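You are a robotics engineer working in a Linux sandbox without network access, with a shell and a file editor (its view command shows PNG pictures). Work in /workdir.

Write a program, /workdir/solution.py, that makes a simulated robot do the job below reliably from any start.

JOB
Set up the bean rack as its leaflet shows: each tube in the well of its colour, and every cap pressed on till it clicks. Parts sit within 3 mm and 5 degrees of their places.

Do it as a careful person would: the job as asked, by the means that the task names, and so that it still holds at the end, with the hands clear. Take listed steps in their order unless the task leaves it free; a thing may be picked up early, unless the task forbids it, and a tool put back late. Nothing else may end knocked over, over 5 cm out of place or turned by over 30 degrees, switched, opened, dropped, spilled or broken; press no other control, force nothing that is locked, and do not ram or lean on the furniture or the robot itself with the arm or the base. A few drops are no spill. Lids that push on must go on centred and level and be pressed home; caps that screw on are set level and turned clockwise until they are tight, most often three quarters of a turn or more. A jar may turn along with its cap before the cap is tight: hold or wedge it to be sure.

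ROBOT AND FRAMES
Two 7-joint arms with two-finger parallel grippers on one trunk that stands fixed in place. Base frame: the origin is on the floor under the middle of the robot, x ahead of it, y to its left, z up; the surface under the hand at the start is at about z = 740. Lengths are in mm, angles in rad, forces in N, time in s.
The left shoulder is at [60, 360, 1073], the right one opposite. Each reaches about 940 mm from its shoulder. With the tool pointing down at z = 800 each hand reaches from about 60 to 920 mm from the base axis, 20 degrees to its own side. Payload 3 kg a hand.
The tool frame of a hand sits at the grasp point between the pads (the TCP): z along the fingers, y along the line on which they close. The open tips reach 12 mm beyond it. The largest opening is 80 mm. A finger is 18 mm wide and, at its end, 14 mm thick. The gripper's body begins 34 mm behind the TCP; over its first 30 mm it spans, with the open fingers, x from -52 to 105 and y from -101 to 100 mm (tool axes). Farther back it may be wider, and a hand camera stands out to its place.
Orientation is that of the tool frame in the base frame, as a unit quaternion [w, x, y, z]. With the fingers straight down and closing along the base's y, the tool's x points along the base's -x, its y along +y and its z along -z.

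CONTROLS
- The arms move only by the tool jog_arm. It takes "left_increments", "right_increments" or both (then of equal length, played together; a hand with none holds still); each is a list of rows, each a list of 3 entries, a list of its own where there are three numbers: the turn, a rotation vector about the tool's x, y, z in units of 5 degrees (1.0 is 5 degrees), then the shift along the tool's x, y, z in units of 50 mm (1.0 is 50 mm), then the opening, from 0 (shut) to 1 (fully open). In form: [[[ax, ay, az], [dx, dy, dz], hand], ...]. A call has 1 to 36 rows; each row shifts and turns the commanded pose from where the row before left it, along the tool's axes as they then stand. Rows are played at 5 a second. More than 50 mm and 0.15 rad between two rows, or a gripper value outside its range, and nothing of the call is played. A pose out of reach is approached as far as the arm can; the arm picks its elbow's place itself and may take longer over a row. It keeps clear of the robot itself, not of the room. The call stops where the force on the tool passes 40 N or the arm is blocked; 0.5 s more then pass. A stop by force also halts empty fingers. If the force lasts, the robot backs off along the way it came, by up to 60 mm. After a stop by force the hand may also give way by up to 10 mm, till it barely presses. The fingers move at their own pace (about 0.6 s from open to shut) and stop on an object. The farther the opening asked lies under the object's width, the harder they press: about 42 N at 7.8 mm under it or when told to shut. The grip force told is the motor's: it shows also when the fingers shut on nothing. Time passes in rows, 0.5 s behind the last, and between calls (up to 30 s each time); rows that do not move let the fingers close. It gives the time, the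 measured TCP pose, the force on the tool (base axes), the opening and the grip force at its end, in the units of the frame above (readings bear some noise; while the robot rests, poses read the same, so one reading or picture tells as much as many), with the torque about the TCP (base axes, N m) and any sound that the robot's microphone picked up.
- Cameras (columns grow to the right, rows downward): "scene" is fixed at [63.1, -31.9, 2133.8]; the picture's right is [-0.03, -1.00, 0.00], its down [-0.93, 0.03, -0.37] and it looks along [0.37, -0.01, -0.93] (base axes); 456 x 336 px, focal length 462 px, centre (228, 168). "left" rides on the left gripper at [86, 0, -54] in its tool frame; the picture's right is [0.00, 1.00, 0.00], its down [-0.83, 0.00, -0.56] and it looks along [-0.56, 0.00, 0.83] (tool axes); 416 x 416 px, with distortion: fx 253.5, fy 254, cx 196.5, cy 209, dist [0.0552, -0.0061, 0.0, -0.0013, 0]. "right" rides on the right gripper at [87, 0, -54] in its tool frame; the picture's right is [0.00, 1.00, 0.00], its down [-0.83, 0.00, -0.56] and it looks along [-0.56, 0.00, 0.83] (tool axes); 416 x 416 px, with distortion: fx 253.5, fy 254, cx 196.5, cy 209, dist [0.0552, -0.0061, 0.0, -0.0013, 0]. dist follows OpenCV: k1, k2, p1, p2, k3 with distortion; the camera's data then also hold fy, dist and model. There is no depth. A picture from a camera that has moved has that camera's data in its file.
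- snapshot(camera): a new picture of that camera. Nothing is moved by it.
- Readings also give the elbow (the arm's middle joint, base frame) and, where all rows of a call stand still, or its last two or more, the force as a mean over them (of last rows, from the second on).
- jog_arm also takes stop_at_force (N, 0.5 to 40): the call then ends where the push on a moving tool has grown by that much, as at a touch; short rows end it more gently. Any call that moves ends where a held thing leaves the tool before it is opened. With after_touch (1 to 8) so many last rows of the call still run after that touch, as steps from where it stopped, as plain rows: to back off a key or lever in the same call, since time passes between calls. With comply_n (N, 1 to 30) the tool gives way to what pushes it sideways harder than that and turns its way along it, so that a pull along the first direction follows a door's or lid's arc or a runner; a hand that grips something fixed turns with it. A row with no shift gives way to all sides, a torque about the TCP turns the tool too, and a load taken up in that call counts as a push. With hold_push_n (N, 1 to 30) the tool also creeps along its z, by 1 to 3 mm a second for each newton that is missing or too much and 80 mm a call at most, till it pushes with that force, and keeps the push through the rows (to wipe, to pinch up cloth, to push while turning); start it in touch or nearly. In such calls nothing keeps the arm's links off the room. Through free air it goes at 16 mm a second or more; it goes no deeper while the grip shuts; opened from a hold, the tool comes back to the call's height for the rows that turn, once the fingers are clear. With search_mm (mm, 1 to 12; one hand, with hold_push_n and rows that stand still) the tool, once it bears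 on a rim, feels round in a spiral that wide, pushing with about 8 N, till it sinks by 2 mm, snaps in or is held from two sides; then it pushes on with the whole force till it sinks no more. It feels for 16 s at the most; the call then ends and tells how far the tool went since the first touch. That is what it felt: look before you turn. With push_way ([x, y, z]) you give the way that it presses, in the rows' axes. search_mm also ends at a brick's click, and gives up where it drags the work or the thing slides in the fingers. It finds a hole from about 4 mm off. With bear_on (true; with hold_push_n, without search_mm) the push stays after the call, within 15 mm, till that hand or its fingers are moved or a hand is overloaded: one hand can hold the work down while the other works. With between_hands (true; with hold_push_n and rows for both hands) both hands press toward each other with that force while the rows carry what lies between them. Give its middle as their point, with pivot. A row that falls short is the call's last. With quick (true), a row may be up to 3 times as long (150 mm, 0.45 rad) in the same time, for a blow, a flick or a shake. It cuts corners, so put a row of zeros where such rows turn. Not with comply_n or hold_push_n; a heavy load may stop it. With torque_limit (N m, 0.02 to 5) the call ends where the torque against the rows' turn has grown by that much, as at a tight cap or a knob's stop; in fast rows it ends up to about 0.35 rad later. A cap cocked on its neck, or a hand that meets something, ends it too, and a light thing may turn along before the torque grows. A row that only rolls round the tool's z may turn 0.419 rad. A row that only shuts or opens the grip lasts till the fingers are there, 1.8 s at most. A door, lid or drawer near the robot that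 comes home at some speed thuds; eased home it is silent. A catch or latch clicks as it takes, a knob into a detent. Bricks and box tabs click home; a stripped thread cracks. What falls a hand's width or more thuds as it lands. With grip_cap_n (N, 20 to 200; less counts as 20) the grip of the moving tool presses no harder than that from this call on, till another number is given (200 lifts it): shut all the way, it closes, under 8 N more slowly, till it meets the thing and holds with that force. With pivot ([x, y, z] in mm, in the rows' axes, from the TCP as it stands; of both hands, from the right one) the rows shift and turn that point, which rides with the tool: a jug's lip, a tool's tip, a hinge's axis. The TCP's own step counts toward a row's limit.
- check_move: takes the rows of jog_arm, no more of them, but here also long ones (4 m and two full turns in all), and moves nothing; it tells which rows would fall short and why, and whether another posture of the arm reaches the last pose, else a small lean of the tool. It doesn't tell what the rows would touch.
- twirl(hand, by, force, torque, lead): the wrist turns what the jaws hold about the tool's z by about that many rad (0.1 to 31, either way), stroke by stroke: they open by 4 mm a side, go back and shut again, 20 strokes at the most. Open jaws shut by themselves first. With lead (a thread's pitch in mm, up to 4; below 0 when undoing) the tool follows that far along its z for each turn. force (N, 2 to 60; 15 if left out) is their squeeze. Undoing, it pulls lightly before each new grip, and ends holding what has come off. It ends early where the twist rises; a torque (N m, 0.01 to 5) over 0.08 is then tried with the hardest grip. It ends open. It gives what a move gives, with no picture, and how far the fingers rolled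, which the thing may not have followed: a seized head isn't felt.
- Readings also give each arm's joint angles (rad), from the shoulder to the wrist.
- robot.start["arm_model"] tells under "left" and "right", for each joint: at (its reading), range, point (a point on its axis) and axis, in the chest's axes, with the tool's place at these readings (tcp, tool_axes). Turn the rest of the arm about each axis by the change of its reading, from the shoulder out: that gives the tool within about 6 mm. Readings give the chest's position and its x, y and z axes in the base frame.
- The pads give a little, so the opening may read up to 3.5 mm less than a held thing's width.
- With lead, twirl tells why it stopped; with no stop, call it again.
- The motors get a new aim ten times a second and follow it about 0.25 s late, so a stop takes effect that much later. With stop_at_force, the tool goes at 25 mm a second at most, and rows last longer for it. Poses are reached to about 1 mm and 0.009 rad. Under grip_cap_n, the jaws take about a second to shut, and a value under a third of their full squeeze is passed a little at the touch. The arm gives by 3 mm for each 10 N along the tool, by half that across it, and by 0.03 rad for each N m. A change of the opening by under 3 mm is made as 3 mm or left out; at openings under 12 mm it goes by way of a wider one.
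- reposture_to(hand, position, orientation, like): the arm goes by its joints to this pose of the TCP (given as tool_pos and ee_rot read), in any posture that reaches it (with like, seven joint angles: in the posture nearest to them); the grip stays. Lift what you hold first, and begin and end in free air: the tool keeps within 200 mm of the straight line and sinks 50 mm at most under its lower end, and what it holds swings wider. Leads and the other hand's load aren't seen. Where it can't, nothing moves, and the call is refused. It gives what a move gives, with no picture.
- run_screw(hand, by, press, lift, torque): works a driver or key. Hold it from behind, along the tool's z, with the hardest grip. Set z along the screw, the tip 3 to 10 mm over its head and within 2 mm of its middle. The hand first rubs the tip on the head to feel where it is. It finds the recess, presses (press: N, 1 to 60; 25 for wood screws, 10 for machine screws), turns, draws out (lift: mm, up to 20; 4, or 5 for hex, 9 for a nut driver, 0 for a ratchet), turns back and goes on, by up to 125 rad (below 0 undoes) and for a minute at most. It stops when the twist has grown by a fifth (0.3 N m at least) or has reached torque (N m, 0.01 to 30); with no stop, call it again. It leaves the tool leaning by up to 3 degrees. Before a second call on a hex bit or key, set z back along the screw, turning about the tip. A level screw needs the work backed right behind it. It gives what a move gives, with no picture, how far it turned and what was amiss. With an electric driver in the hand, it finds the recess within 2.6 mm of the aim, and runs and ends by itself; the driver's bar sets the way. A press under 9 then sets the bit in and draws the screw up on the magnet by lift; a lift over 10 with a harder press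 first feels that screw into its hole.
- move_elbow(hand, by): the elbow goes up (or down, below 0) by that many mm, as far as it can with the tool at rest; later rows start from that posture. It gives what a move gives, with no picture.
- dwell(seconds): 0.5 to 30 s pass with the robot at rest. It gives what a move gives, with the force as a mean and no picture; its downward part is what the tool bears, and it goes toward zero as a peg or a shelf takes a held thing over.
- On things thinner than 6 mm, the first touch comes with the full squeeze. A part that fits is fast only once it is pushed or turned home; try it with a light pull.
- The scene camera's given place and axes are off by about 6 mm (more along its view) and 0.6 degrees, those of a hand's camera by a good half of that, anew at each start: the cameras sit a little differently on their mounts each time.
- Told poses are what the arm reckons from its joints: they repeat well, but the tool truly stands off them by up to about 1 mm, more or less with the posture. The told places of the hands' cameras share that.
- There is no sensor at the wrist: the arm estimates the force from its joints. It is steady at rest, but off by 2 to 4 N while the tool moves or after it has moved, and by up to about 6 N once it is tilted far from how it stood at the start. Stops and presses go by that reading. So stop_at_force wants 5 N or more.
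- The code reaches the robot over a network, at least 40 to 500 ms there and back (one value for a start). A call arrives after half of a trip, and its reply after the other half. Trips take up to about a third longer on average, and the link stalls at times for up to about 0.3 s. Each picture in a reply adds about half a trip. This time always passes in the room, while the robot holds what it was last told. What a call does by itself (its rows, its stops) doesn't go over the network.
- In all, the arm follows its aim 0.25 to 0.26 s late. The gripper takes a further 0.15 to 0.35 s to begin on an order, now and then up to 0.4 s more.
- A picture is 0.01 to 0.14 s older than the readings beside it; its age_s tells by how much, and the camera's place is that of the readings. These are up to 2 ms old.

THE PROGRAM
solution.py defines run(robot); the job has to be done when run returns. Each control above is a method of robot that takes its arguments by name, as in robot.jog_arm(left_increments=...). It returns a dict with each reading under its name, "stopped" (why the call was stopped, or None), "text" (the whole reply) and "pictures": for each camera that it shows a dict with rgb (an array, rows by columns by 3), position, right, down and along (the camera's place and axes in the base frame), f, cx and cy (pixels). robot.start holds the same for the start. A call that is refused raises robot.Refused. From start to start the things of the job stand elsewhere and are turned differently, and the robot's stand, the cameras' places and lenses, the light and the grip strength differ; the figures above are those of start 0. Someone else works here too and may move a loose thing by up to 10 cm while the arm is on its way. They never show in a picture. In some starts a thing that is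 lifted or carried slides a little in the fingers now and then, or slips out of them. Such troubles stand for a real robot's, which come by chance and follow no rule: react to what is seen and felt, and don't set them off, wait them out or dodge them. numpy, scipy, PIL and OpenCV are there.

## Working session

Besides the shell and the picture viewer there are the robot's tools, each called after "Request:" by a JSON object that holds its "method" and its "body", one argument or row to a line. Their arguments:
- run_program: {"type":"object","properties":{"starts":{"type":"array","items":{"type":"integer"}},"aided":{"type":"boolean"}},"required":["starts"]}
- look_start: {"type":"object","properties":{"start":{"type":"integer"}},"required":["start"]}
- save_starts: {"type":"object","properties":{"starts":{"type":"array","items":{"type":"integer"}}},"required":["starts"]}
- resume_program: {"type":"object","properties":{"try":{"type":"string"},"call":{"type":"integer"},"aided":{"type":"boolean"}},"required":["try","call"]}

Start 0 reads:
clock: 0.0
left_tool_pos: [603.5, 352.2, 1095.1]
left_ee_rot: [0.0, -0.003, 1.0, 0.0]
left_force: [0.0, 0.0, 0.0]
left_wrist_torque: [0.0, 0.0, 0.0]
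left_finger_gap: 80.0
left_finger_force: 0.1
left_joint angles: [0.017, -0.03, -0.002, 2.04, 0.0, 1.131, 0.017]
left_elbow: [133.0, 359.1, 1390.9]
right_tool_pos: [560.5, -209.6, 1058.0]
right_ee_rot: [0.0, 0.0, 1.0, 0.0]
right_force: [0.0, 0.0, 0.0]
right_wrist_torque: [0.0, 0.0, 0.0]
right_finger_gap: 80.0
right_finger_force: 0.1
right_joint angles: [0.206, -0.061, 0.084, 2.175, 0.005, 1.026, 0.286]
right_elbow: [119.9, -340.2, 1393.0]
chest position: [-0.0, -0.2, 1073.1]
chest axes: [[1.0, 0.0004, 0.0], [-0.0004, 1.0, 0.0], [0.0, 0.0, 1.0]]
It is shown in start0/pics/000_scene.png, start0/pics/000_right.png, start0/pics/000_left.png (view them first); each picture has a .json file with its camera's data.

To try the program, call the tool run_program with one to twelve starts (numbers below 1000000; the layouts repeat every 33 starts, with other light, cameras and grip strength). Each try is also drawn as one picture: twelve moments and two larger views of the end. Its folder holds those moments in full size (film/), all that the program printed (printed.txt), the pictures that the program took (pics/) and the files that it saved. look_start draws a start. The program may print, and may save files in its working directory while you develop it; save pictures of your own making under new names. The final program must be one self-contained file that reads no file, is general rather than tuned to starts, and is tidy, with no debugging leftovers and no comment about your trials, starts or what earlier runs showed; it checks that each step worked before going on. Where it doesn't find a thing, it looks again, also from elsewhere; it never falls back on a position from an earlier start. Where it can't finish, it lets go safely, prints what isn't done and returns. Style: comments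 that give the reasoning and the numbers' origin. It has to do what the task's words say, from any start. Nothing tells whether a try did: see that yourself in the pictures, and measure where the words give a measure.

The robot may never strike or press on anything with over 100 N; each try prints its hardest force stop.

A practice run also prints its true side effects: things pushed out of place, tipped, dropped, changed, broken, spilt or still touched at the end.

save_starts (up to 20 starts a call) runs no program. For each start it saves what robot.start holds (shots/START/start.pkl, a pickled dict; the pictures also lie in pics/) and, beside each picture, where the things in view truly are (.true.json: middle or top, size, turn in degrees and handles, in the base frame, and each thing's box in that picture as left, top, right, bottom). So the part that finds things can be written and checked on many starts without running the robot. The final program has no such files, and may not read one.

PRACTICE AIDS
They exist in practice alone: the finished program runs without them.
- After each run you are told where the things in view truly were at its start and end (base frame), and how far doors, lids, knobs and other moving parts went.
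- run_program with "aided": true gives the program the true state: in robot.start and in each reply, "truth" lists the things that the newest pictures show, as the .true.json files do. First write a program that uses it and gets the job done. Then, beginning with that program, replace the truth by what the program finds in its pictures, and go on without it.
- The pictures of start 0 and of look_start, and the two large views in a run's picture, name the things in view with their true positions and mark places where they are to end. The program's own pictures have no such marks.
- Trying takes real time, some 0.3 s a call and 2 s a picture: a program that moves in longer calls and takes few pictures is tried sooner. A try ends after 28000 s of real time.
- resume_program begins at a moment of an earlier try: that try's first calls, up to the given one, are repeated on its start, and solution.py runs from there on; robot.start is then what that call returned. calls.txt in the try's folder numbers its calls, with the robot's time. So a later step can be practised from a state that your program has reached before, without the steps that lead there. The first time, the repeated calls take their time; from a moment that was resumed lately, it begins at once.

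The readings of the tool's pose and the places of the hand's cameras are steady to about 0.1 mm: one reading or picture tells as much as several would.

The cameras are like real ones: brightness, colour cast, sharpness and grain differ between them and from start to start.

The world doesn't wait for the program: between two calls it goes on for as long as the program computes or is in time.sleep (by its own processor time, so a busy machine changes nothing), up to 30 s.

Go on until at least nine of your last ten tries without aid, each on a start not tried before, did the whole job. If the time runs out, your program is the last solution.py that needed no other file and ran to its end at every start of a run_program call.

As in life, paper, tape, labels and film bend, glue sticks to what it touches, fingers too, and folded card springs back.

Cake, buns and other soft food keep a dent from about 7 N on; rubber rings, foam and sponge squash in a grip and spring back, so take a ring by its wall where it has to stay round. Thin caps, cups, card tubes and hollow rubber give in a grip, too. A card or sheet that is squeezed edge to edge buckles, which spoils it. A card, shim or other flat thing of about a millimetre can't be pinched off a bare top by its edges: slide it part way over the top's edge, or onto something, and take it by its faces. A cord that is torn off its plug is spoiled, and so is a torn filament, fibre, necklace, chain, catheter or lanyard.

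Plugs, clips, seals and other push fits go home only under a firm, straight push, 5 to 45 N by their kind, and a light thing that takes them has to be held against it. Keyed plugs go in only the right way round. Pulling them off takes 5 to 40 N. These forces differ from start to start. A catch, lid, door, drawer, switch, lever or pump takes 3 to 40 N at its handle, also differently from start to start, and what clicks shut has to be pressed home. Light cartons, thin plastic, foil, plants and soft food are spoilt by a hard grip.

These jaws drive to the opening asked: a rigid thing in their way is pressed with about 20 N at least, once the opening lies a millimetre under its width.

```bash
cd /workdir; ls -laR . | head -50; cat start0/pics/*.json; nproc; python3 -c "import cv2, scipy, numpy; print(cv2.__version__, scipy.__version__, numpy.__version__)"
```

```text
.:
total 16
drwxr-xr-x  4 agent agent 4096 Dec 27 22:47 .
drwxr-xr-x 22 root  root  4096 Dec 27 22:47 ..
drwxr-xr-x  2 agent agent 4096 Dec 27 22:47 pics
drwxr-xr-x  3 agent agent 4096 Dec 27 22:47 start0

./pics:
total 8
drwxr-xr-x 2 agent agent 4096 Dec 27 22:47 .
drwxr-xr-x 4 agent agent 4096 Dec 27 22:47 ..

./start0:
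total 12
drwxr-xr-x 3 agent agent 4096 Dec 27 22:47 .
drwxr-xr-x 4 agent agent 4096 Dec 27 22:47 ..
drwxr-xr-x 2 agent agent 4096 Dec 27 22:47 pics

./start0/pics:
total 688
drwxr-xr-x 2 agent agent   4096 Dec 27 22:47 .
drwxr-xr-x 3 agent agent   4096 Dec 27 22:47 ..
-rw-r--r-- 1 agent agent    269 Jan  1  1970 000_left.json
-rw-r--r-- 1 agent agent 212464 Jan  1  1970 000_left.png
-rw-r--r-- 1 agent agent    272 Jan  1  1970 000_right.json
-rw-r--r-- 1 agent agent 243383 Jan  1  1970 000_right.png
-rw-r--r-- 1 agent agent    196 Jan  1  1970 000_scene.json
-rw-r--r-- 1 agent agent 223640 Jan  1  1970 000_scene.png
{"position": [517.3, 351.6, 1147.8], "right": [-0.0044, 1.0, -0.0018], "down": [0.8275, 0.0048, 0.5615], "along": [0.5615, 0.001, -0.8276], "f": 253.5, "cx": 196.5, "cy": 209.0, "fy": 254.0, "dist": [0.0552, -0.0061, 0.0, -0.0013, 0], "model": "radial", "age_s": 0.037}{"position": [473.8, -210.2, 1112.0], "right": [-0.0005, 1.0, -0.0009], "down": [0.8271, 0.0009, 0.5621], "along": [0.5621, -0.0004, -0.8271], "f": 253.5, "cx": 196.5, "cy": 209.0, "fy": 254.0, "dist": [0.0552, -0.0061, 0.0, -0.0013, 0], "model": "radial", "age_s": 0.047}{"position": [63.1, -31.9, 2133.8], "right": [-0.0297, -0.9996, 0.0], "down": [-0.9294, 0.0276, -0.3681], "along": [0.3679, -0.0109, -0.9298], "f": 461.6, "cx": 228.0, "cy": 168.0, "age_s": 0.018}2
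4.12.0 1.16.1 2.3.5
```

View /workdir/start0/pics/000_scene.png

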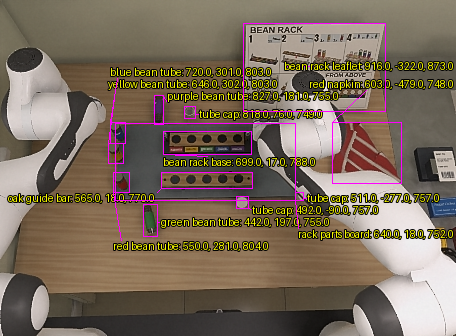

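View /workdir/start0/pics/000_right.png

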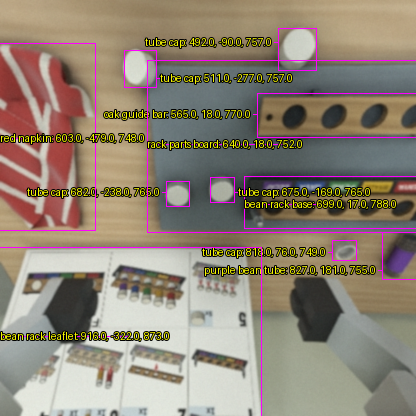

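View /workdir/start0/pics/000_left.png

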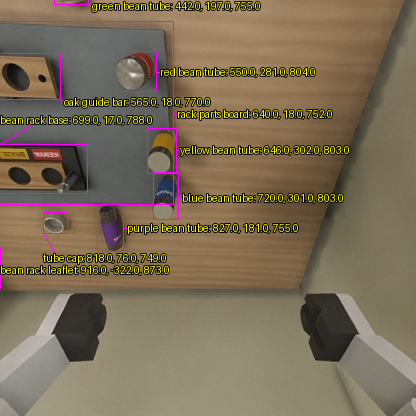

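Request:
{"method": "save_starts", "body": {
  "starts": [0,1,2,3,4,5,6,7,8,9,10,11,12,13,14,15,16,17,18,19]
}}

```text
shots/0: start.pkl, pics/000_scene.true.json, pics/000_right.true.json, pics/000_left.true.json
shots/1: start.pkl, pics/000_scene.true.json, pics/000_right.true.json, pics/000_left.true.json
shots/2: start.pkl, pics/000_scene.true.json, pics/000_right.true.json, pics/000_left.true.json
shots/3: start.pkl, pics/000_scene.true.json, pics/000_right.true.json, pics/000_left.true.json
shots/4: start.pkl, pics/000_scene.true.json, pics/000_right.true.json, pics/000_left.true.json
shots/5: start.pkl, pics/000_scene.true.json, pics/000_right.true.json, pics/000_left.true.json
shots/6: start.pkl, pics/000_scene.true.json, pics/000_right.true.json, pics/000_left.true.json
shots/7: start.pkl, pics/000_scene.true.json, pics/000_right.true.json, pics/000_left.true.json
shots/8: start.pkl, pics/000_scene.true.json, pics/000_right.true.json, pics/000_left.true.json
shots/9: start.pkl, pics/000_scene.true.json, pics/000_right.true.json, pics/000_left.true.json
shots/10: start.pkl, pics/000_scene.true.json, pics/000_right.true.json, pics/000_left.true.json
shots/11: start.pkl, pics/000_scene.true.json, pics/000_right.true.json, pics/000_left.true.json
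shots/12: start.pkl, pics/000_scene.true.json, pics/000_right.true.json, pics/000_left.true.json
shots/13: start.pkl, pics/000_scene.true.json, pics/000_right.true.json, pics/000_left.true.json
shots/14: start.pkl, pics/000_scene.true.json, pics/000_right.true.json, pics/000_left.true.json
shots/15: start.pkl, pics/000_scene.true.json, pics/000_right.true.json, pics/000_left.true.json
shots/16: start.pkl, pics/000_scene.true.json, pics/000_right.true.json, pics/000_left.true.json
shots/17: start.pkl, pics/000_scene.true.json, pics/000_right.true.json, pics/000_left.true.json
shots/18: start.pkl, pics/000_scene.true.json, pics/000_right.true.json, pics/000_left.true.json
shots/19: start.pkl, pics/000_scene.true.json, pics/000_right.true.json, pics/000_left.true.json
```

Request:
{"method": "look_start", "body": {
  "start": 1
}}

```text
clock: 0.0
left_tool_pos: [626.0, 220.9, 1019.4]
left_ee_rot: [-0.001, 0.0, 1.0, 0.0]
left_force: [0.0, 0.0, 0.0]
left_wrist_torque: [0.0, 0.0, 0.0]
left_finger_gap: 80.1
left_finger_force: 0.0
left_joint angles: [0.164, 0.155, 0.079, 2.009, -0.014, 0.981, 0.251]
left_elbow: [187.1, 331.9, 1372.1]
right_tool_pos: [493.1, -182.1, 1011.5]
right_ee_rot: [0.0, 0.0, 1.0, 0.0]
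right_force: [0.0, 0.0, 0.0]
right_wrist_torque: [0.0, 0.0, 0.0]
right_finger_gap: 80.1
right_finger_force: 0.1
right_joint angles: [0.286, -0.161, 0.101, 2.417, 0.021, 0.883, 0.374]
right_elbow: [87.0, -343.0, 1397.9]
chest position: [-0.1, 0.1, 1073.0]
chest axes: [[1.0, 0.0, 0.0], [0.0, 1.0, 0.0], [0.0, 0.0, 1.0]]
pictures: runs/002_start1/pics/000_scene.png, runs/002_start1/pics/000_right.png, runs/002_start1/pics/000_left.png
```

```bash
cd /workdir; ls shots/0 shots/0/pics; cat shots/0/pics/*.true.json; python3 -c "
import pickle
d=pickle.load(open('shots/0/start.pkl','rb'))
for k,v in d.items():
    if k=='pictures':
        for c,p in v.items(): print(c,{a:(b if a!='rgb' else b.shape) for a,b in p.items()})
    else: print(k,repr(v))
"
```

```text
shots/0:
pics
start.pkl

shots/0/pics:
000_left.json
000_left.png
000_left.true.json
000_right.json
000_right.png
000_right.true.json
000_scene.json
000_scene.png
000_scene.true.json
{"time_s": 0.0, "things": [{"name": "bean rack base", "centre": [699.0, 17.0, 788.0], "size": [286.0, 80.0, 65.0], "yaw": -91.0, "tilt": 0, "foot_top_z": [756.0, 821.0], "box": [-27, 144, 87, 193]}, {"name": "oak guide bar", "centre": [565.0, 18.0, 770.0], "size": [286.0, 46.0, 10.0], "yaw": -91.0, "tilt": 0, "foot_top_z": [765.0, 775.0], "box": [-30, 53, 60, 99]}, {"name": "red bean tube", "centre": [550.0, 281.0, 804.0], "size": [30.0, 30.0, 95.0], "yaw": -173.0, "tilt": 0, "foot_top_z": [756.0, 851.0], "box": [115, 51, 156, 91]}, {"name": "yellow bean tube", "centre": [646.0, 302.0, 803.0], "size": [30.0, 30.0, 95.0], "yaw": 22.0, "tilt": 0, "foot_top_z": [756.0, 851.0], "box": [147, 128, 176, 173]}, {"name": "green bean tube", "centre": [442.0, 197.0, 755.0], "size": [30.0, 30.0, 95.0], "yaw": -77.0, "tilt": 90, "foot_top_z": [737.0,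 772.0], "box": [54, -17, 88, 4]}, {"name": "blue bean tube", "centre": [720.0, 301.0, 803.0], "size": [30.0, 30.0, 95.0], "yaw": -91.0, "tilt": 0, "foot_top_z": [756.0, 851.0], "box": [153, 172, 178, 219]}, {"name": "purple bean tube", "centre": [827.0, 181.0, 755.0], "size": [30.0, 30.0, 95.0], "yaw": -90.0, "tilt": 90, "foot_top_z": [737.0, 772.0], "box": [97, 204, 123, 251]}, {"name": "tube cap", "centre": [818.0, 76.0, 749.0], "size": [36.0, 36.0, 18.0], "yaw": 168.0, "tilt": 180, "foot_top_z": [740.0, 758.0], "box": [43, 212, 67, 233]}, {"name": "tube cap", "centre": [682.0, -238.0, 765.0], "size": [36.0, 36.0, 18.0], "yaw": 89.0, "tilt": 0, "foot_top_z": [756.0, 774.0]}, {"name": "tube cap", "centre": [492.0, -90.0, 757.0], "size": [36.0, 36.0, 18.0], "yaw": -121.0, "tilt": 31, "foot_top_z": [736.0, 777.0]}, {"name": "tube cap", "centre": [675.0, -169.0, 765.0], "size": [36.0, 36.0, 18.0], "yaw": 81.0, "tilt": 0, "foot_top_z": [756.0, 774.0]}, {"name": "tube cap", "centre": [511.0, -277.0, 757.0], "size": [36.0, 36.0, 18.0], "yaw": 74.0, "tilt": 34, "foot_top_z": [738.0, 777.0]}, {"name": "rack parts board", "centre": [640.0, 18.0, 752.0], "size": [580.0, 260.0, 25.0], "yaw": -91.0, "tilt": 0, "foot_top_z": [740.0, 765.0], "box": [-31, 21, 173, 204]}, {"name": "red napkin", "centre": [603.0, -479.0, 748.0], "corners": [[501.0, -380.0, 754.0], [550.0, -596.0, 772.0], [766.0, -496.0, 746.0], [748.0, -415.0, 753.0]], "top_z": 783.0, "own_corners": [[572.0, -352.0, 741.0], [641.0, -534.0, 754.0], [619.0, -432.0, 755.0], [730.0, -485.0, 749.0]], "lies_open": 0.36}, {"name": "bean rack leaflet", "centre": [916.0, -322.0, 873.0], "size": [420.0, 193.0, 265.0], "yaw": -90.0, "tilt": 0, "foot_top_z": [740.0, 1005.0], "box": [-28, 247, 0, 288]}]}{"time_s": 0.0, "things": [{"name":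 "bean rack base", "centre": [699.0, 17.0, 788.0], "size": [286.0, 80.0, 65.0], "yaw": -91.0, "tilt": 0, "foot_top_z": [756.0, 821.0], "box": [244, 176, 418, 228]}, {"name": "oak guide bar", "centre": [565.0, 18.0, 770.0], "size": [286.0, 46.0, 10.0], "yaw": -91.0, "tilt": 0, "foot_top_z": [765.0, 775.0], "box": [257, 93, 420, 137]}, {"name": "red bean tube", "centre": [550.0, 281.0, 804.0], "size": [30.0, 30.0, 95.0], "yaw": -173.0, "tilt": 0, "foot_top_z": [756.0, 851.0]}, {"name": "yellow bean tube", "centre": [646.0, 302.0, 803.0], "size": [30.0, 30.0, 95.0], "yaw": 22.0, "tilt": 0, "foot_top_z": [756.0, 851.0]}, {"name": "green bean tube", "centre": [442.0, 197.0, 755.0], "size": [30.0, 30.0, 95.0], "yaw": -77.0, "tilt": 90, "foot_top_z": [737.0, 772.0]}, {"name": "blue bean tube", "centre": [720.0, 301.0, 803.0], "size": [30.0, 30.0, 95.0], "yaw": -91.0, "tilt": 0, "foot_top_z": [756.0, 851.0]}, {"name": "purple bean tube", "centre": [827.0, 181.0, 755.0], "size": [30.0, 30.0, 95.0], "yaw": -90.0, "tilt": 90, "foot_top_z": [737.0, 772.0], "box": [382, 232, 419, 279]}, {"name": "tube cap", "centre": [818.0, 76.0, 749.0], "size": [36.0, 36.0, 18.0], "yaw": 168.0, "tilt": 180, "foot_top_z": [740.0, 758.0], "box": [332, 240, 356, 260]}, {"name": "tube cap", "centre": [682.0, -238.0, 765.0], "size": [36.0, 36.0, 18.0], "yaw": 89.0, "tilt": 0, "foot_top_z": [756.0, 774.0], "box": [166, 181, 189, 206]}, {"name": "tube cap", "centre": [492.0, -90.0, 757.0], "size": [36.0, 36.0, 18.0], "yaw": -121.0, "tilt": 31, "foot_top_z": [736.0, 777.0], "box": [278, 28, 316, 70]}, {"name": "tube cap", "centre": [675.0, -169.0, 765.0], "size": [36.0, 36.0, 18.0], "yaw": 81.0, "tilt": 0, "foot_top_z": [756.0, 774.0], "box": [210, 177, 234, 202]}, {"name": "tube cap", "centre": [511.0, -277.0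, 757.0], "size": [36.0, 36.0, 18.0], "yaw": 74.0, "tilt": 34, "foot_top_z": [738.0, 777.0], "box": [124, 50, 156, 87]}, {"name": "rack parts board", "centre": [640.0, 18.0, 752.0], "size": [580.0, 260.0, 25.0], "yaw": -91.0, "tilt": 0, "foot_top_z": [740.0, 765.0], "box": [147, 60, 421, 232]}, {"name": "red napkin", "centre": [603.0, -479.0, 748.0], "corners": [[501.0, -380.0, 754.0], [550.0, -596.0, 772.0], [766.0, -496.0, 746.0], [748.0, -415.0, 753.0]], "top_z": 783.0, "own_corners": [[572.0, -352.0, 741.0], [641.0, -534.0, 754.0], [619.0, -432.0, 755.0], [730.0, -485.0, 749.0]], "lies_open": 0.36, "box": [-30, 43, 95, 230]}, {"name": "bean rack leaflet", "centre": [916.0, -322.0, 873.0], "size": [420.0, 193.0, 265.0], "yaw": -90.0, "tilt": 0, "foot_top_z": [740.0, 1005.0], "box": [-3, 247, 261, 422]}]}{"time_s": 0.0, "things": [{"name": "bean rack base", "centre": [699.0, 17.0, 788.0], "size": [286.0, 80.0, 65.0], "yaw": -91.0, "tilt": 0, "foot_top_z": [756.0, 821.0], "box": [163, 131, 251, 154]}, {"name": "oak guide bar", "centre": [565.0, 18.0, 770.0], "size": [286.0, 46.0, 10.0], "yaw": -91.0, "tilt": 0, "foot_top_z": [765.0, 775.0], "box": [161, 172, 252, 188]}, {"name": "red bean tube", "centre": [550.0, 281.0, 804.0], "size": [30.0, 30.0, 95.0], "yaw": -173.0, "tilt": 0, "foot_top_z": [756.0, 851.0], "box": [113, 172, 129, 192]}, {"name": "yellow bean tube", "centre": [646.0, 302.0, 803.0], "size": [30.0, 30.0, 95.0], "yaw": 22.0, "tilt": 0, "foot_top_z": [756.0, 851.0], "box": [108, 143, 123, 163]}, {"name": "green bean tube", "centre": [442.0, 197.0, 755.0], "size": [30.0, 30.0, 95.0], "yaw": -77.0, "tilt": 90, "foot_top_z": [737.0, 772.0], "box": [143, 204, 157, 236]}, {"name": "blue bean tube", "centre": [720.0, 301.0, 803.0], "size": [30.0, 30.0, 95.0], "yaw":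 -91.0, "tilt": 0, "foot_top_z": [756.0, 851.0], "box": [110, 122, 125, 143]}, {"name": "purple bean tube", "centre": [827.0, 181.0, 755.0], "size": [30.0, 30.0, 95.0], "yaw": -90.0, "tilt": 90, "foot_top_z": [737.0, 772.0], "box": [154, 95, 163, 124]}, {"name": "tube cap", "centre": [818.0, 76.0, 749.0], "size": [36.0, 36.0, 18.0], "yaw": 168.0, "tilt": 180, "foot_top_z": [740.0, 758.0], "box": [184, 106, 195, 118]}, {"name": "tube cap", "centre": [682.0, -238.0, 765.0], "size": [36.0, 36.0, 18.0], "yaw": 89.0, "tilt": 0, "foot_top_z": [756.0, 774.0]}, {"name": "tube cap", "centre": [492.0, -90.0, 757.0], "size": [36.0, 36.0, 18.0], "yaw": -121.0, "tilt": 31, "foot_top_z": [736.0, 777.0], "box": [236, 196, 248, 208]}, {"name": "tube cap", "centre": [675.0, -169.0, 765.0], "size": [36.0, 36.0, 18.0], "yaw": 81.0, "tilt": 0, "foot_top_z": [756.0, 774.0]}, {"name": "tube cap", "centre": [511.0, -277.0, 757.0], "size": [36.0, 36.0, 18.0], "yaw": 74.0, "tilt": 34, "foot_top_z": [738.0, 777.0], "box": [295, 192, 303, 200]}, {"name": "rack parts board", "centre": [640.0, 18.0, 752.0], "size": [580.0, 260.0, 25.0], "yaw": -91.0, "tilt": 0, "foot_top_z": [740.0, 765.0], "box": [115, 123, 295, 200]}, {"name": "red napkin", "centre": [603.0, -479.0, 748.0], "corners": [[501.0, -380.0, 754.0], [550.0, -596.0, 772.0], [766.0, -496.0, 746.0], [748.0, -415.0, 753.0]], "top_z": 783.0, "own_corners": [[572.0, -352.0, 741.0], [641.0, -534.0, 754.0], [619.0, -432.0, 755.0], [730.0, -485.0, 749.0]], "lies_open": 0.36, "box": [332, 122, 401, 183]}, {"name": "bean rack leaflet", "centre": [916.0, -322.0, 873.0], "size": [420.0, 193.0, 265.0], "yaw": -90.0, "tilt": 0, "foot_top_z": [740.0, 1005.0], "box": [243, 23, 385, 111]}]}stopped None
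text 'clock: 0.0\nleft_tool_pos: [603.5, 352.2, 1095.1]\nleft_ee_rot: [0.0, -0.003, 1.0, 0.0]\nleft_force: [0.0, 0.0, 0.0]\nleft_wrist_torque: [0.0, 0.0, 0.0]\nleft_finger_gap: 80.0\nleft_finger_force: 0.1\nleft_joint angles: [0.017, -0.03, -0.002, 2.04, 0.0, 1.131, 0.017]\nleft_elbow: [133.0, 359.1, 1390.9]\nright_tool_pos: [560.5, -209.6, 1058.0]\nright_ee_rot: [0.0, 0.0, 1.0, 0.0]\nright_force: [0.0, 0.0, 0.0]\nright_wrist_torque: [0.0, 0.0, 0.0]\nright_finger_gap: 80.0\nright_finger_force: 0.1\nright_joint angles: [0.206, -0.061, 0.084, 2.175, 0.005, 1.026, 0.286]\nright_elbow: [119.9, -340.2, 1393.0]\nchest position: [-0.0, -0.2, 1073.1]\nchest axes: [[1.0, 0.0004, 0.0], [-0.0004, 1.0, 0.0], [0.0, 0.0, 1.0]]'
clock 0.0
left_tool_pos [603.5, 352.2, 1095.1]
left_ee_rot [0.0, -0.003, 1.0, 0.0]
left_force [0.0, 0.0, 0.0]
left_wrist_torque [0.0, 0.0, 0.0]
left_finger_gap 80.0
left_finger_force 0.1
left_joint angles [0.017, -0.03, -0.002, 2.04, 0.0, 1.131, 0.017]
left_elbow [133.0, 359.1, 1390.9]
right_tool_pos [560.5, -209.6, 1058.0]
right_ee_rot [0.0, 0.0, 1.0, 0.0]
right_force [0.0, 0.0, 0.0]
right_wrist_torque [0.0, 0.0, 0.0]
right_finger_gap 80.0
right_finger_force 0.1
right_joint angles [0.206, -0.061, 0.084, 2.175, 0.005, 1.026, 0.286]
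right_elbow [119.9, -340.2, 1393.0]
chest position [-0.0, -0.2, 1073.1]
chest axes [[1.0, 0.0004, 0.0], [-0.0004, 1.0, 0.0], [0.0, 0.0, 1.0]]
scene {'position': array([  63.1,  -31.9, 2133.8]), 'right': array([-0.0297, -0.9996,  0.    ]), 'down': array([-0.9294,  0.0276, -0.3681]), 'along': array([ 0.3679, -0.0109, -0.9298]), 'f': 461.6, 'cx': 228.0, 'cy': 168.0, 'age_s': 0.018, 'rgb': (336, 456, 3)}
right {'position': array([ 473.8, -210.2, 1112. ]), 'right': array([-5.e-04,  1.e+00, -9.e-04]), 'down': array([0.8271, 0.0009, 0.5621]), 'along': array([ 5.621e-01, -4.000e-04, -8.271e-01]), 'f': 253.5, 'cx': 196.5, 'cy': 209.0, 'fy': 254.0, 'dist': array([ 0.0552, -0.0061,  0.    , -0.0013,  0.    ]), 'model': 'radial', 'age_s': 0.047, 'rgb': (416, 416, 3)}
left {'position': array([ 517.3,  351.6, 1147.8]), 'right': array([-0.0044,  1.    , -0.0018]), 'down': array([0.8275, 0.0048, 0.5615]), 'along': array([ 0.5615,  0.001 , -0.8276]), 'f': 253.5, 'cx': 196.5, 'cy': 209.0, 'fy': 254.0, 'dist': array([ 0.0552, -0.0061,  0.    , -0.0013,  0.    ]), 'model': 'radial', 'age_s': 0.037, 'rgb': (416, 416, 3)}
arm_model {'left': {'at': [0.01693, -0.02897, -0.00244, 2.04029, 0.0007, 1.13062, 0.01815], 'range': [[-2.86234, 2.86234], [-1.72788, 1.72788], [-2.86234, 2.86234], [0.10472, 3.03687], [-2.86234, 2.86234], [-0.57596, 3.12414], [-3.64774, 2.07694]], 'point': [[60.0, 360.0, 0.0], [60.0, 360.0, 0.0], [50.9, 360.2, 315.9], [133.3, 359.0, 318.3], [515.8, 353.4, 229.1], [515.8, 353.4, 229.1], [603.7, 352.1, 122.1]], 'axis': [[0.0, 0.0, -1.0], [0.0169, 0.9999, 0.0], [0.0289, -0.0005, -0.9996], [0.0144, 0.9999, -0.0001], [-0.9044, 0.0131, 0.4265], [0.0141, 0.9999, -0.0007], [0.0004, 0.0007, 1.0]], 'slides': [False, False, False, False, False, False, False], 'tcp': [603.7, 352.0, 22.1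], 'tool_axes': [[-1.0, -0.004, 0.0004], [-0.004, 1.0, -0.0007], [-0.0004, -0.0007, -1.0]]}, 'right': {'at': [0.20595, -0.06039, 0.0843, 2.17538, 0.00593, 1.02608, 0.28676], 'range': [[-2.86234, 2.86234], [-1.72788, 1.72788], [-2.86234, 2.86234], [0.10472, 3.03687], [-2.86234, 2.86234], [-0.57596, 3.12414], [-3.64774, 2.07694]], 'point': [[60.0, -360.0, 0.0], [60.0, -360.0, 0.0], [41.3, -363.9, 315.4], [120.2, -340.3, 320.4], [476.1, -234.8, 192.1], [476.1, -234.8, 192.1], [560.5, -209.8, 85.1]], 'axis': [[0.0, 0.0, 1.0], [-0.2045, 0.9789, 0.0], [-0.0591, -0.0123, 0.9982], [-0.2861, 0.9582, -0.0051], [0.8204, 0.2422, -0.5179], [-0.2831, 0.9591, 0.0], [0.0003, 0.0, -1.0]], 'slides': [False, False, False, False, False, False, False], 'tcp': [560.6, -209.8, -14.9], 'tool_axes': [[-1.0, -0.0002, -0.0003], [-0.0002, 1.0, 0.0], [0.0003, 0.0, -1.0]]}}
```

```bash
cd /workdir; mkdir -p v; cat > mont.py <<'E'
import sys,cv2,numpy as np
def mont(files,out,cols,scale=1,crop=None):
    ims=[]
    for f in files:
        im=cv2.imread(f) if isinstance(f,str) else f
        if crop: im=im[crop[1]:crop[3],crop[0]:crop[2]]
        im=cv2.resize(im,None,fx=scale,fy=scale,interpolation=cv2.INTER_CUBIC)
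        ims.append(im)
    h=max(i.shape[0] for i in ims);w=max(i.shape[1] for i in ims)
    rows=(len(ims)+cols-1)//cols
    M=np.zeros((rows*h,cols*w,3),np.uint8)
    for k,i in enumerate(ims):
        M[k//cols*h:k//cols*h+i.shape[0],k%cols*w:k%cols*w+i.shape[1]]=i
    cv2.imwrite(out,M)
if __name__=='__main__':
    mont(sys.argv[4:],sys.argv[1],int(sys.argv[2]),float(sys.argv[3]))
E
python3 mont.py v/a.png 3 1.3 shots/{0,1,2,3,4,5,6,7,8}/pics/000_scene.png
```

```text
(no output)
```

View /workdir/v/a.png

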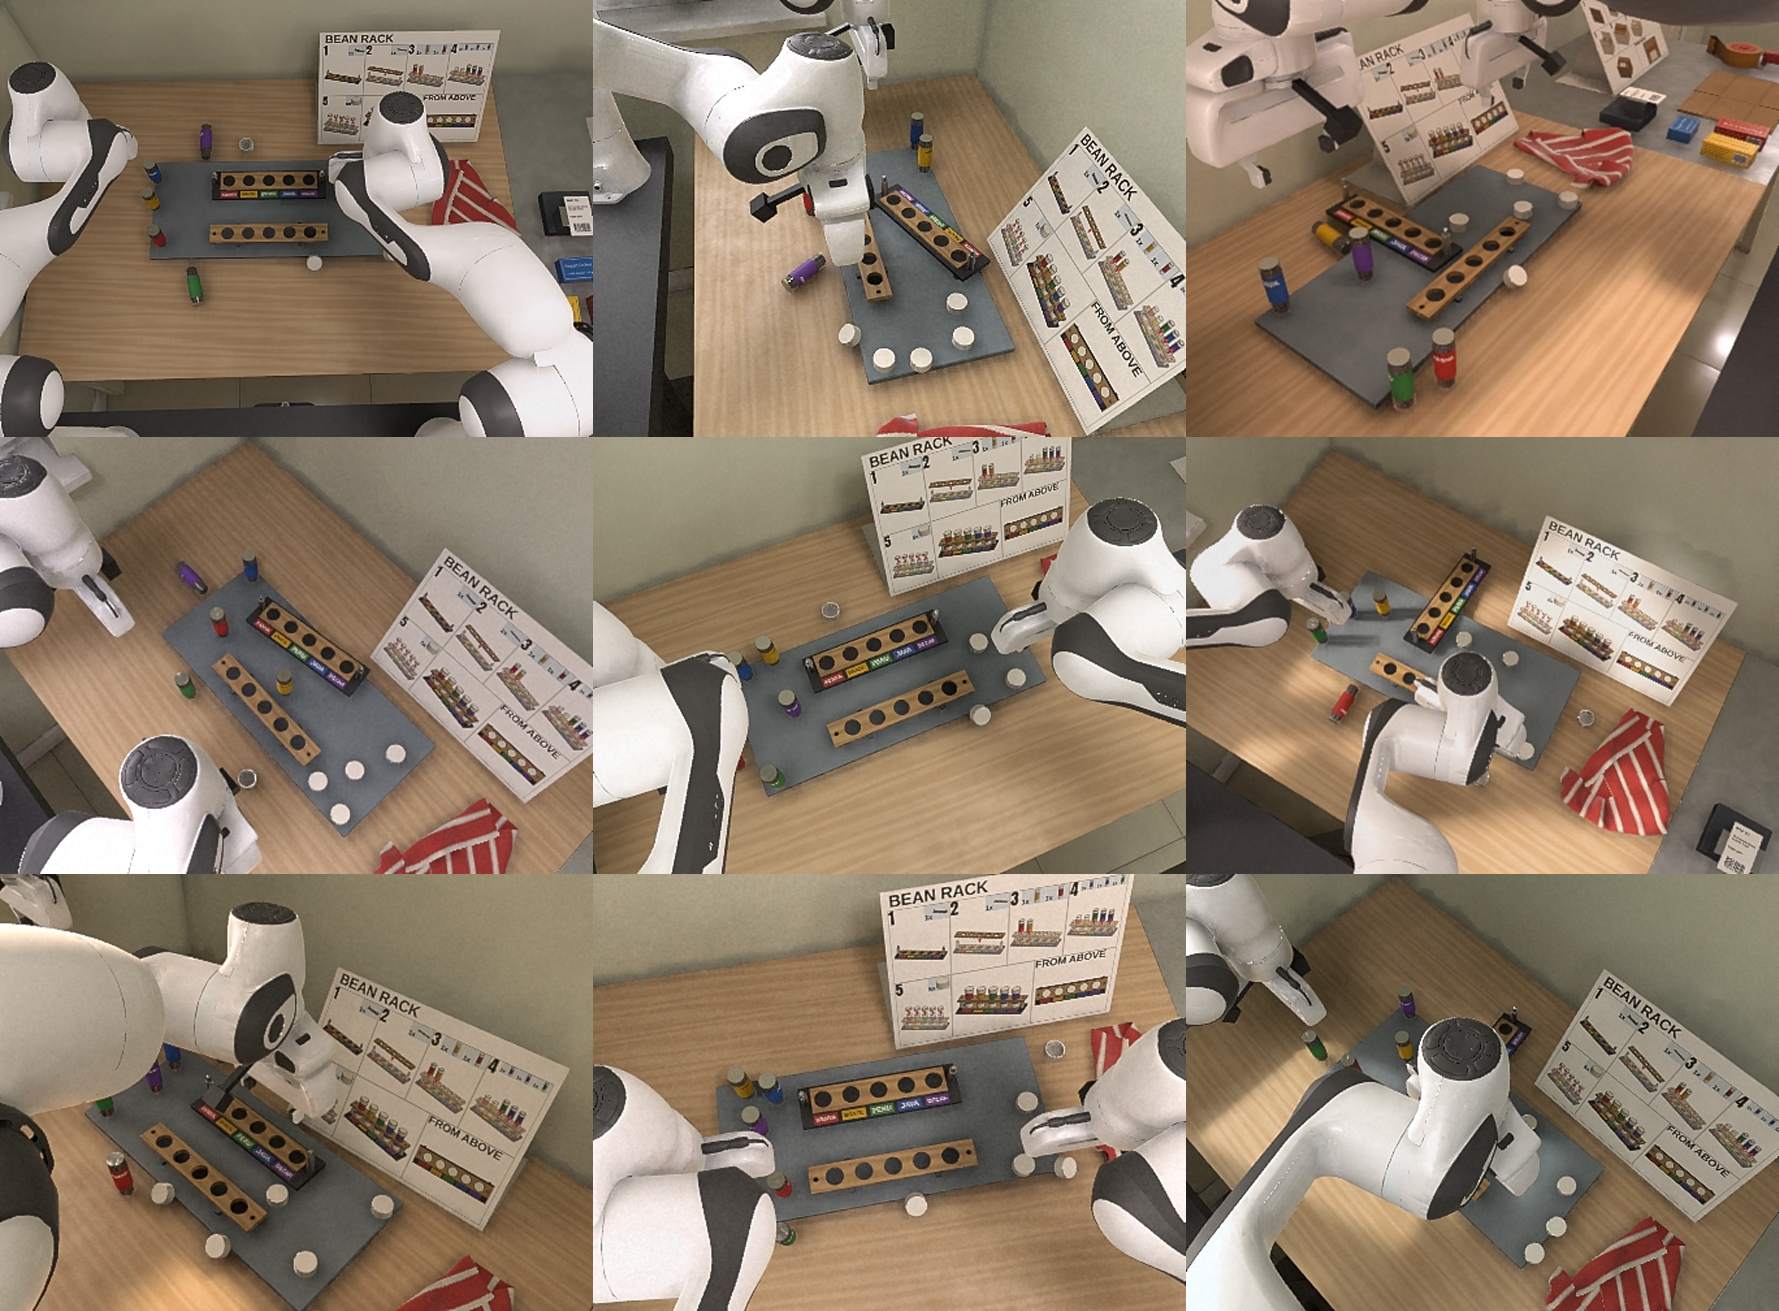

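Request:
{"method": "save_starts", "body": {
  "starts": [20,21,22,23,24,25,26,27,28,29,30,31,32,33,34,35,36,37,38,39]
}}

```text
shots/20: start.pkl, pics/000_scene.true.json, pics/000_right.true.json, pics/000_left.true.json
shots/21: start.pkl, pics/000_scene.true.json, pics/000_right.true.json, pics/000_left.true.json
shots/22: start.pkl, pics/000_scene.true.json, pics/000_right.true.json, pics/000_left.true.json
shots/23: start.pkl, pics/000_scene.true.json, pics/000_right.true.json, pics/000_left.true.json
shots/24: start.pkl, pics/000_scene.true.json, pics/000_right.true.json, pics/000_left.true.json
shots/25: start.pkl, pics/000_scene.true.json, pics/000_right.true.json, pics/000_left.true.json
shots/26: start.pkl, pics/000_scene.true.json, pics/000_right.true.json, pics/000_left.true.json
shots/27: start.pkl, pics/000_scene.true.json, pics/000_right.true.json, pics/000_left.true.json
shots/28: start.pkl, pics/000_scene.true.json, pics/000_right.true.json, pics/000_left.true.json
shots/29: start.pkl, pics/000_scene.true.json, pics/000_right.true.json, pics/000_left.true.json
shots/30: start.pkl, pics/000_scene.true.json, pics/000_right.true.json, pics/000_left.true.json
shots/31: start.pkl, pics/000_scene.true.json, pics/000_right.true.json, pics/000_left.true.json
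shots/32: start.pkl, pics/000_scene.true.json, pics/000_right.true.json, pics/000_left.true.json
shots/33: start.pkl, pics/000_scene.true.json, pics/000_right.true.json, pics/000_left.true.json
shots/34: start.pkl, pics/000_scene.true.json, pics/000_right.true.json, pics/000_left.true.json
shots/35: start.pkl, pics/000_scene.true.json, pics/000_right.true.json, pics/000_left.true.json
shots/36: start.pkl, pics/000_scene.true.json, pics/000_right.true.json, pics/000_left.true.json
shots/37: start.pkl, pics/000_scene.true.json, pics/000_right.true.json, pics/000_left.true.json
shots/38: start.pkl, pics/000_scene.true.json, pics/000_right.true.json, pics/000_left.true.json
shots/39: start.pkl, pics/000_scene.true.json, pics/000_right.true.json, pics/000_left.true.json
```

```bash
cd /workdir; cat > truth.py <<'E'
import json,glob,pickle
def truth(s):
    T=[]
    for c in('scene','left','right'):
        for t in json.load(open(f'shots/{s}/pics/000_{c}.true.json'))['things']:
            if not any(u['name']==t['name'] and u['centre']==t['centre'] for u in T): T.append(t)
    return T
if __name__=='__main__':
  import sys
  for s in range(int(sys.argv[1]),int(sys.argv[2])):
    T=truth(s); d=pickle.load(open(f'shots/{s}/start.pkl','rb'))
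    o=[]
    for t in T:
        n=t['name'].replace(' bean tube','').replace('bean rack ','').replace('oak guide ','').replace('tube ','').replace('rack parts ','')
        c=t['centre']
        o.append(f"{n}({c[0]:.0f},{c[1]:.0f},{c[2]:.0f}"+(f" y{t['yaw']:.0f}" if 'yaw' in t and (t.get('tilt') not in(0,180) or n in('base','bar','board','leaflet')) else '')+(f" T{t['tilt']}" if t.get('tilt') else '')+')')
    print(s,' '.join(o))
E
python3 truth.py 0 35
```

```text
0 base(699,17,788 y-91) bar(565,18,770 y-91) red(550,281,804) yellow(646,302,803) green(442,197,755 y-77 T90) blue(720,301,803) purple(827,181,755 y-90 T90) cap(818,76,749 T180) cap(682,-238,765) cap(492,-90,757 y-121 T31) cap(675,-169,765) cap(511,-277,757 y74 T34) board(640,18,752 y-91) red napkin(603,-479,748) leaflet(916,-322,873 y-90)
1 base(699,9,788 y115) bar(565,0,770 y-90) red(479,132,788) yellow(750,194,803) green(522,219,804) blue(755,279,803) purple(441,-36,755 y-56 T90) cap(698,-184,765) cap(685,-255,765) cap(497,-197,758 y-82 T37) cap(603,-277,765) cap(543,-263,765) board(640,0,752 y-90) red napkin(603,-479,748)
2 base(752,4,787 y177 T1) bar(565,0,770 y-90) red(465,199,788) yellow(827,82,755 y-98 T90) green(489,257,788) blue(751,250,803) purple(698,122,803) cap(664,-279,765) cap(532,-266,765) cap(497,-23,758 y82 T35) cap(586,-186,765) cap(660,-81,765) board(640,0,752 y-90) leaflet(892,-293,873 y-89) red napkin(603,-479,748)
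3 base(778,148,788 y-81) bar(615,100,770 y-90) red(661,294,804) yellow(672,102,804) green(523,237,788) blue(800,358,803) purple(699,453,755 y180 T90) cap(743,-146,765) cap(582,-155,765) cap(496,17,749 T180) cap(660,-115,765) cap(593,-82,765) board(690,100,752 y-90)
4 base(749,-7,788 y-90) bar(615,-8,770 y-90) red(637,314,788) yellow(806,189,803) green(575,252,804) blue(796,247,803) purple(689,182,803) cap(548,-144,758 y-117 T37) cap(585,-237,765) cap(869,45,749 T180) cap(657,-286,765) cap(681,-203,765) board(690,-8,752 y-90) red napkin(653,-479,748) leaflet(944,-299,873 y-92)
5 base(784,27,785 y0 T5) bar(567,-53,770 y-88) red(445,97,755 y94 T90) yellow(681,142,803) green(548,229,804) blue(636,208,803) purple(640,-121,804) cap(688,-391,749 T180) cap(723,-178,765) cap(711,-60,765) cap(552,-310,765) cap(456,-253,749 T180) board(642,-50,752 y-88) red napkin(603,-529,748)
6 base(699,-50,788 y-90) bar(565,-50,770 y-90) red(464,33,788) yellow(836,162,755 y89 T90) green(540,199,804) blue(713,209,803) purple(645,183,803) cap(568,-296,765) cap(497,-171,758 y172 T36) cap(499,-27,758 y-99 T40) cap(627,-177,765) cap(732,-320,765) board(640,-50,752 y-90) leaflet(899,-245,873 y-86) red napkin(603,-529,748)
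7 base(699,50,788 y-90) bar(565,50,770 y-90) red(559,237,804) yellow(745,282,803) green(482,243,788) blue(726,232,803) purple(672,265,803) cap(528,-171,765) cap(637,-206,765) cap(732,-288,749 T180) cap(513,-244,757 y44 T35) cap(497,23,758 y18 T35) red napkin(603,-429,748) board(640,50,752 y-90) leaflet(888,-206,873 y-89)
8 base(775,-12,786 y9 T6) bar(565,-64,770 y-89) red(564,158,804) yellow(673,117,803) green(547,266,788) blue(722,80,803) purple(752,195,803) cap(553,-354,765) cap(691,-316,765) cap(735,-176,765) cap(618,-352,765) cap(659,-209,765) board(640,-63,752 y-89) leaflet(913,-333,873 y-91)
9 base(699,50,788 y-90) bar(565,50,770 y-90) red(592,402,755 y180 T90) yellow(835,282,755 y-89 T90) green(520,269,804) blue(700,286,803) purple(628,204,804) cap(529,-254,757 y132 T33) cap(729,-221,765) cap(663,-188,765) cap(632,-252,758 y140 T37) cap(547,-147,765) leaflet(904,-239,873 y-92) red napkin(603,-429,748) board(640,50,752 y-90)
10 base(830,94,788 y100) bar(665,100,770 y-90) red(717,307,804) yellow(836,346,803) green(630,347,804) blue(739,463,755 y177 T90) purple(720,53,804) cap(793,-149,765) cap(714,-86,765) cap(729,-160,765) cap(657,-204,758 y48 T35) cap(625,-123,765) board(740,100,752 y-90) red napkin(703,-379,748)
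11 base(708,0,788 y-94) bar(572,-16,770 y-91) red(557,224,804) yellow(772,189,803) green(464,118,788) blue(655,232,803) purple(625,-81,804) cap(730,-207,765) cap(458,-205,749 T180) cap(638,-254,765) cap(717,-271,765) cap(544,-291,765) red napkin(603,-529,748) board(647,-16,752 y-91) leaflet(909,-287,873 y-90)
12 base(799,50,788 y-90) bar(665,50,770 y-90) red(562,165,788) yellow(668,409,755 y177 T90) green(630,364,788) blue(854,270,803) purple(861,403,755 y-5 T90) cap(800,-161,765) cap(598,-8,758 y159 T37) cap(725,-116,765) cap(763,-287,749 T180) cap(656,-256,757 y-64 T30) board(740,50,752 y-90)
13 base(772,20,787 y-6 T1) bar(571,-47,770 y-90) red(567,210,804) yellow(688,-79,803) green(473,63,788) blue(831,277,755 y125 T90) purple(678,239,803) cap(525,-318,765) cap(736,-333,765) cap(503,-155,758 y-119 T38) cap(711,-273,765) cap(581,-256,765) board(646,-48,752 y-90) leaflet(917,-353,873 y-90) red napkin(603,-529,748)
14 base(749,2,788 y-89) bar(615,0,770 y-89) red(673,213,804) yellow(888,199,755 y-92 T90) green(485,176,755 y-92 T90) blue(871,277,755 y-91 T90) purple(770,210,803) cap(715,-273,765) cap(548,-99,758 y-138 T36) cap(758,-179,765) cap(569,-275,765 y115 T2) cap(568,-183,765) board(690,1,752 y-89) leaflet(943,-268,873 y-90) red napkin(653,-479,748)
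15 base(758,173,788 y-89 T4) bar(565,100,770 y-90) red(443,169,755 y91 T90) yellow(726,450,755 y5 T90) green(621,253,804) blue(626,125,804) purple(434,105,755 y-91 T90) cap(506,-189,757 y89 T33) cap(678,-125,765) cap(465,-33,749 T180) cap(561,-170,765) cap(616,-83,765) board(640,100,752 y-90) red napkin(603,-379,748)
16 base(735,1,788 y93) bar(565,-50,770 y-90) red(541,268,788) yellow(441,-31,755 y-92 T90) green(477,62,788) blue(629,48,804) purple(831,216,755 y-84 T90) cap(497,-102,758 y-68 T36) cap(517,-345,758 y58 T37) cap(623,-240,765) cap(711,-309,765) cap(527,-241,765) board(640,-50,752 y-90) red napkin(603,-529,748) leaflet(909,-275,873 y-92)
17 base(791,-37,788 y98) bar(615,-50,770 y-90) red(512,91,788) yellow(498,-73,755 y89 T90) green(666,255,788) blue(784,305,755 y-1 T90) purple(723,214,803) cap(775,-240,765) cap(548,-146,758 y81 T37) cap(618,-238,765) cap(701,-229,765) cap(583,-308,765) red napkin(653,-529,748) board(690,-50,752 y-90)
18 base(733,40,788 y-88) bar(565,50,770 y-90) red(494,320,788) yellow(736,322,803) green(461,260,788) blue(644,161,803) purple(716,266,803) cap(497,-217,758 y19 T35) cap(637,-226,765) cap(620,-104,765) cap(498,-51,758 y-93 T38) cap(652,103,765) board(640,50,752 y-90) red napkin(603,-429,748)
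19 base(699,100,788 y-90) bar(565,100,770 y-90) red(524,310,804) yellow(762,371,803) green(589,410,788) blue(655,276,803) purple(840,261,755 y87 T90) cap(498,-77,758 y92 T37) cap(455,-154,749 T180) cap(713,-101,765) cap(736,-189,765) cap(637,-80,765) leaflet(895,-175,873 y-87) board(640,100,752 y-90) red napkin(603,-379,748)
20 base(718,50,788 y-86) bar(565,0,770 y-90) red(521,350,755 y1 T90) yellow(752,224,803) green(430,171,755 y-87 T90) blue(836,285,755 y-89 T90) purple(673,353,755 y178 T90) cap(690,-262,765) cap(629,-179,765) cap(578,-348,750 y-143 T178) cap(621,-43,765) cap(457,-269,749 T180) leaflet(895,-241,873 y-89) red napkin(603,-479,748) board(640,0,752 y-90)
21 base(722,39,788 y96) bar(564,21,770 y-89) red(441,186,755 y-92 T90) yellow(753,219,803) green(490,73,788) blue(655,282,803) purple(760,274,803) cap(608,-217,765) cap(732,-280,758 y-155 T35) cap(624,-111,765) cap(495,20,758 y-82 T35) cap(534,-202,765) leaflet(898,-330,873 y-92) board(639,22,752 y-89) red napkin(603,-479,748)
22 base(801,89,788 y-89) bar(667,87,770 y-89) red(547,312,755 y99 T90) yellow(827,358,803) green(722,203,804) blue(735,449,755 y-176 T90) purple(746,284,803) cap(713,-105,765) cap(755,-193,765) cap(835,-175,765) cap(631,-115,765) cap(720,117,765) red napkin(703,-379,748) board(742,88,752 y-89)
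23 base(688,14,788 y-91) bar(554,17,770 y-91) red(483,151,788) yellow(750,213,803) green(537,228,804) blue(755,298,803) purple(699,248,803) cap(709,-177,765) cap(672,-290,757 y-108 T35) cap(657,-185,765) cap(535,-287,757 y-130 T35) cap(571,-175,765) leaflet(891,-270,873 y-93) board(629,15,752 y-91) red napkin(603,-479,748)
24 base(699,50,788 y-90) bar(565,50,770 y-90) red(523,256,804) yellow(758,268,803) green(624,112,804) blue(643,320,803) purple(825,148,755 y-92 T90) cap(657,-138,765) cap(644,-220,765) cap(738,-197,765) cap(529,-137,765) cap(503,-235,757 y148 T34) red napkin(603,-429,748) leaflet(910,-245,873 y-89) board(640,50,752 y-90)
25 base(747,-16,788 y-89) bar(613,-18,770 y-89) red(534,236,788) yellow(874,73,755 y-90 T90) green(658,213,804) blue(833,19,788) purple(707,262,803) cap(776,-206,765) cap(781,-284,765) cap(662,-197,765) cap(545,-83,757 y-152 T34) cap(673,-128,765) board(688,-17,752 y-89)
26 base(699,50,788 y-90) bar(565,50,770 y-90) red(616,241,804) yellow(734,271,803) green(516,389,755 y-169 T90) blue(751,330,803) purple(688,410,755 y-13 T90) cap(703,-286,749 T180) cap(626,-302,749 T180) cap(783,117,758 y-3 T36) cap(542,-220,765) cap(663,-145,765) board(640,50,752 y-90)
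27 base(801,2,788 y-88) bar(667,-1,770 y-88) red(562,78,755 y91 T90) yellow(845,213,803) green(618,179,804) blue(798,347,755 y-178 T90) purple(790,188,803) cap(566,-61,749 T180) cap(836,-247,765) cap(709,-278,765) cap(594,-311,749 T180) cap(604,-205,758 y144 T36) red napkin(703,-479,748) board(742,1,752 y-88)
28 base(699,50,788 y-90) bar(565,50,770 y-90) red(596,398,755 y-6 T90) yellow(833,57,755 y91 T90) green(522,254,804) blue(732,399,755 y178 T90) purple(743,261,803) cap(725,-140,765) cap(497,-143,758 y-138 T36) cap(543,-253,758 y167 T35) cap(464,-41,749 T180) cap(604,-230,765) red napkin(603,-429,748) leaflet(889,-267,873 y-89) board(640,50,752 y-90)
29 base(699,50,788 y-90) bar(565,50,770 y-90) red(461,114,788) yellow(688,271,803) green(459,234,788) blue(623,78,804) purple(845,281,755 y-90 T90) cap(785,128,757 y80 T33) cap(526,-173,765) cap(498,-4,758 y44 T37) cap(507,-234,758 y72 T38) cap(497,-100,758 y21 T35) leaflet(899,-182,873 y-89) red napkin(603,-429,748) board(640,50,752 y-90)
30 base(812,46,787 y2 T1) bar(628,-24,770 y-90) red(511,63,755 y-90 T90) yellow(818,242,803) green(616,207,804) blue(777,170,803) purple(687,-51,804) cap(775,-205,765) cap(700,-289,765) cap(627,-246,765) cap(560,2,758 y39 T37) cap(690,-110,765) board(703,-24,752 y-90) red napkin(653,-479,748) leaflet(951,-295,873 y-89)
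31 base(708,-63,788 y-89) bar(574,-66,770 y-89) red(445,45,755 y-88 T90) yellow(716,141,803) green(455,199,755 y93 T90) blue(841,104,755 y94 T90) purple(830,14,755 y-91 T90) cap(581,-243,765) cap(642,-243,765) cap(507,-184,757 y146 T32) cap(510,-259,757 y-63 T34) cap(699,-327,765) board(649,-65,752 y-89)
32 base(701,-56,788 y-90) bar(567,-57,770 y-90) red(575,298,755 y1 T90) yellow(761,160,803) green(442,196,755 y90 T90) blue(754,232,803) purple(646,297,755 y-180 T90) cap(729,-246,765) cap(715,-304,765) cap(625,-213,765) cap(522,-302,765) cap(527,-242,765) board(642,-57,752 y-90) leaflet(893,-305,873 y-90)
33 base(699,17,788 y-91) bar(565,18,770 y-91) red(550,281,804) yellow(646,302,803) green(442,197,755 y-77 T90) blue(720,301,803) purple(827,181,755 y-90 T90) cap(818,76,749 T180) cap(682,-238,765) cap(492,-90,757 y-121 T31) cap(675,-169,765) cap(511,-277,757 y74 T34) board(640,18,752 y-91) leaflet(916,-322,873 y-90) red napkin(603,-479,748)
34 base(699,9,788 y115) bar(565,0,770 y-90) red(479,132,788) yellow(750,194,803) green(522,219,804) blue(755,279,803) purple(441,-36,755 y-56 T90) cap(698,-184,765) cap(685,-255,765) cap(497,-197,758 y-82 T37) cap(603,-277,765) cap(543,-263,765) board(640,0,752 y-90) leaflet(914,-242,873 y-90) red napkin(603,-479,748)
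```

```bash
cd /workdir; python3 -c "
from mont import mont
mont(['shots/7/pics/000_scene.png'],'v/a.png',1,6,(210,0,430,145))
"; python3 mont.py v/b.png 3 1.3 shots/{9,10,11,12,13,14,15,16,17}/pics/000_scene.png
```

```text
(no output)
```

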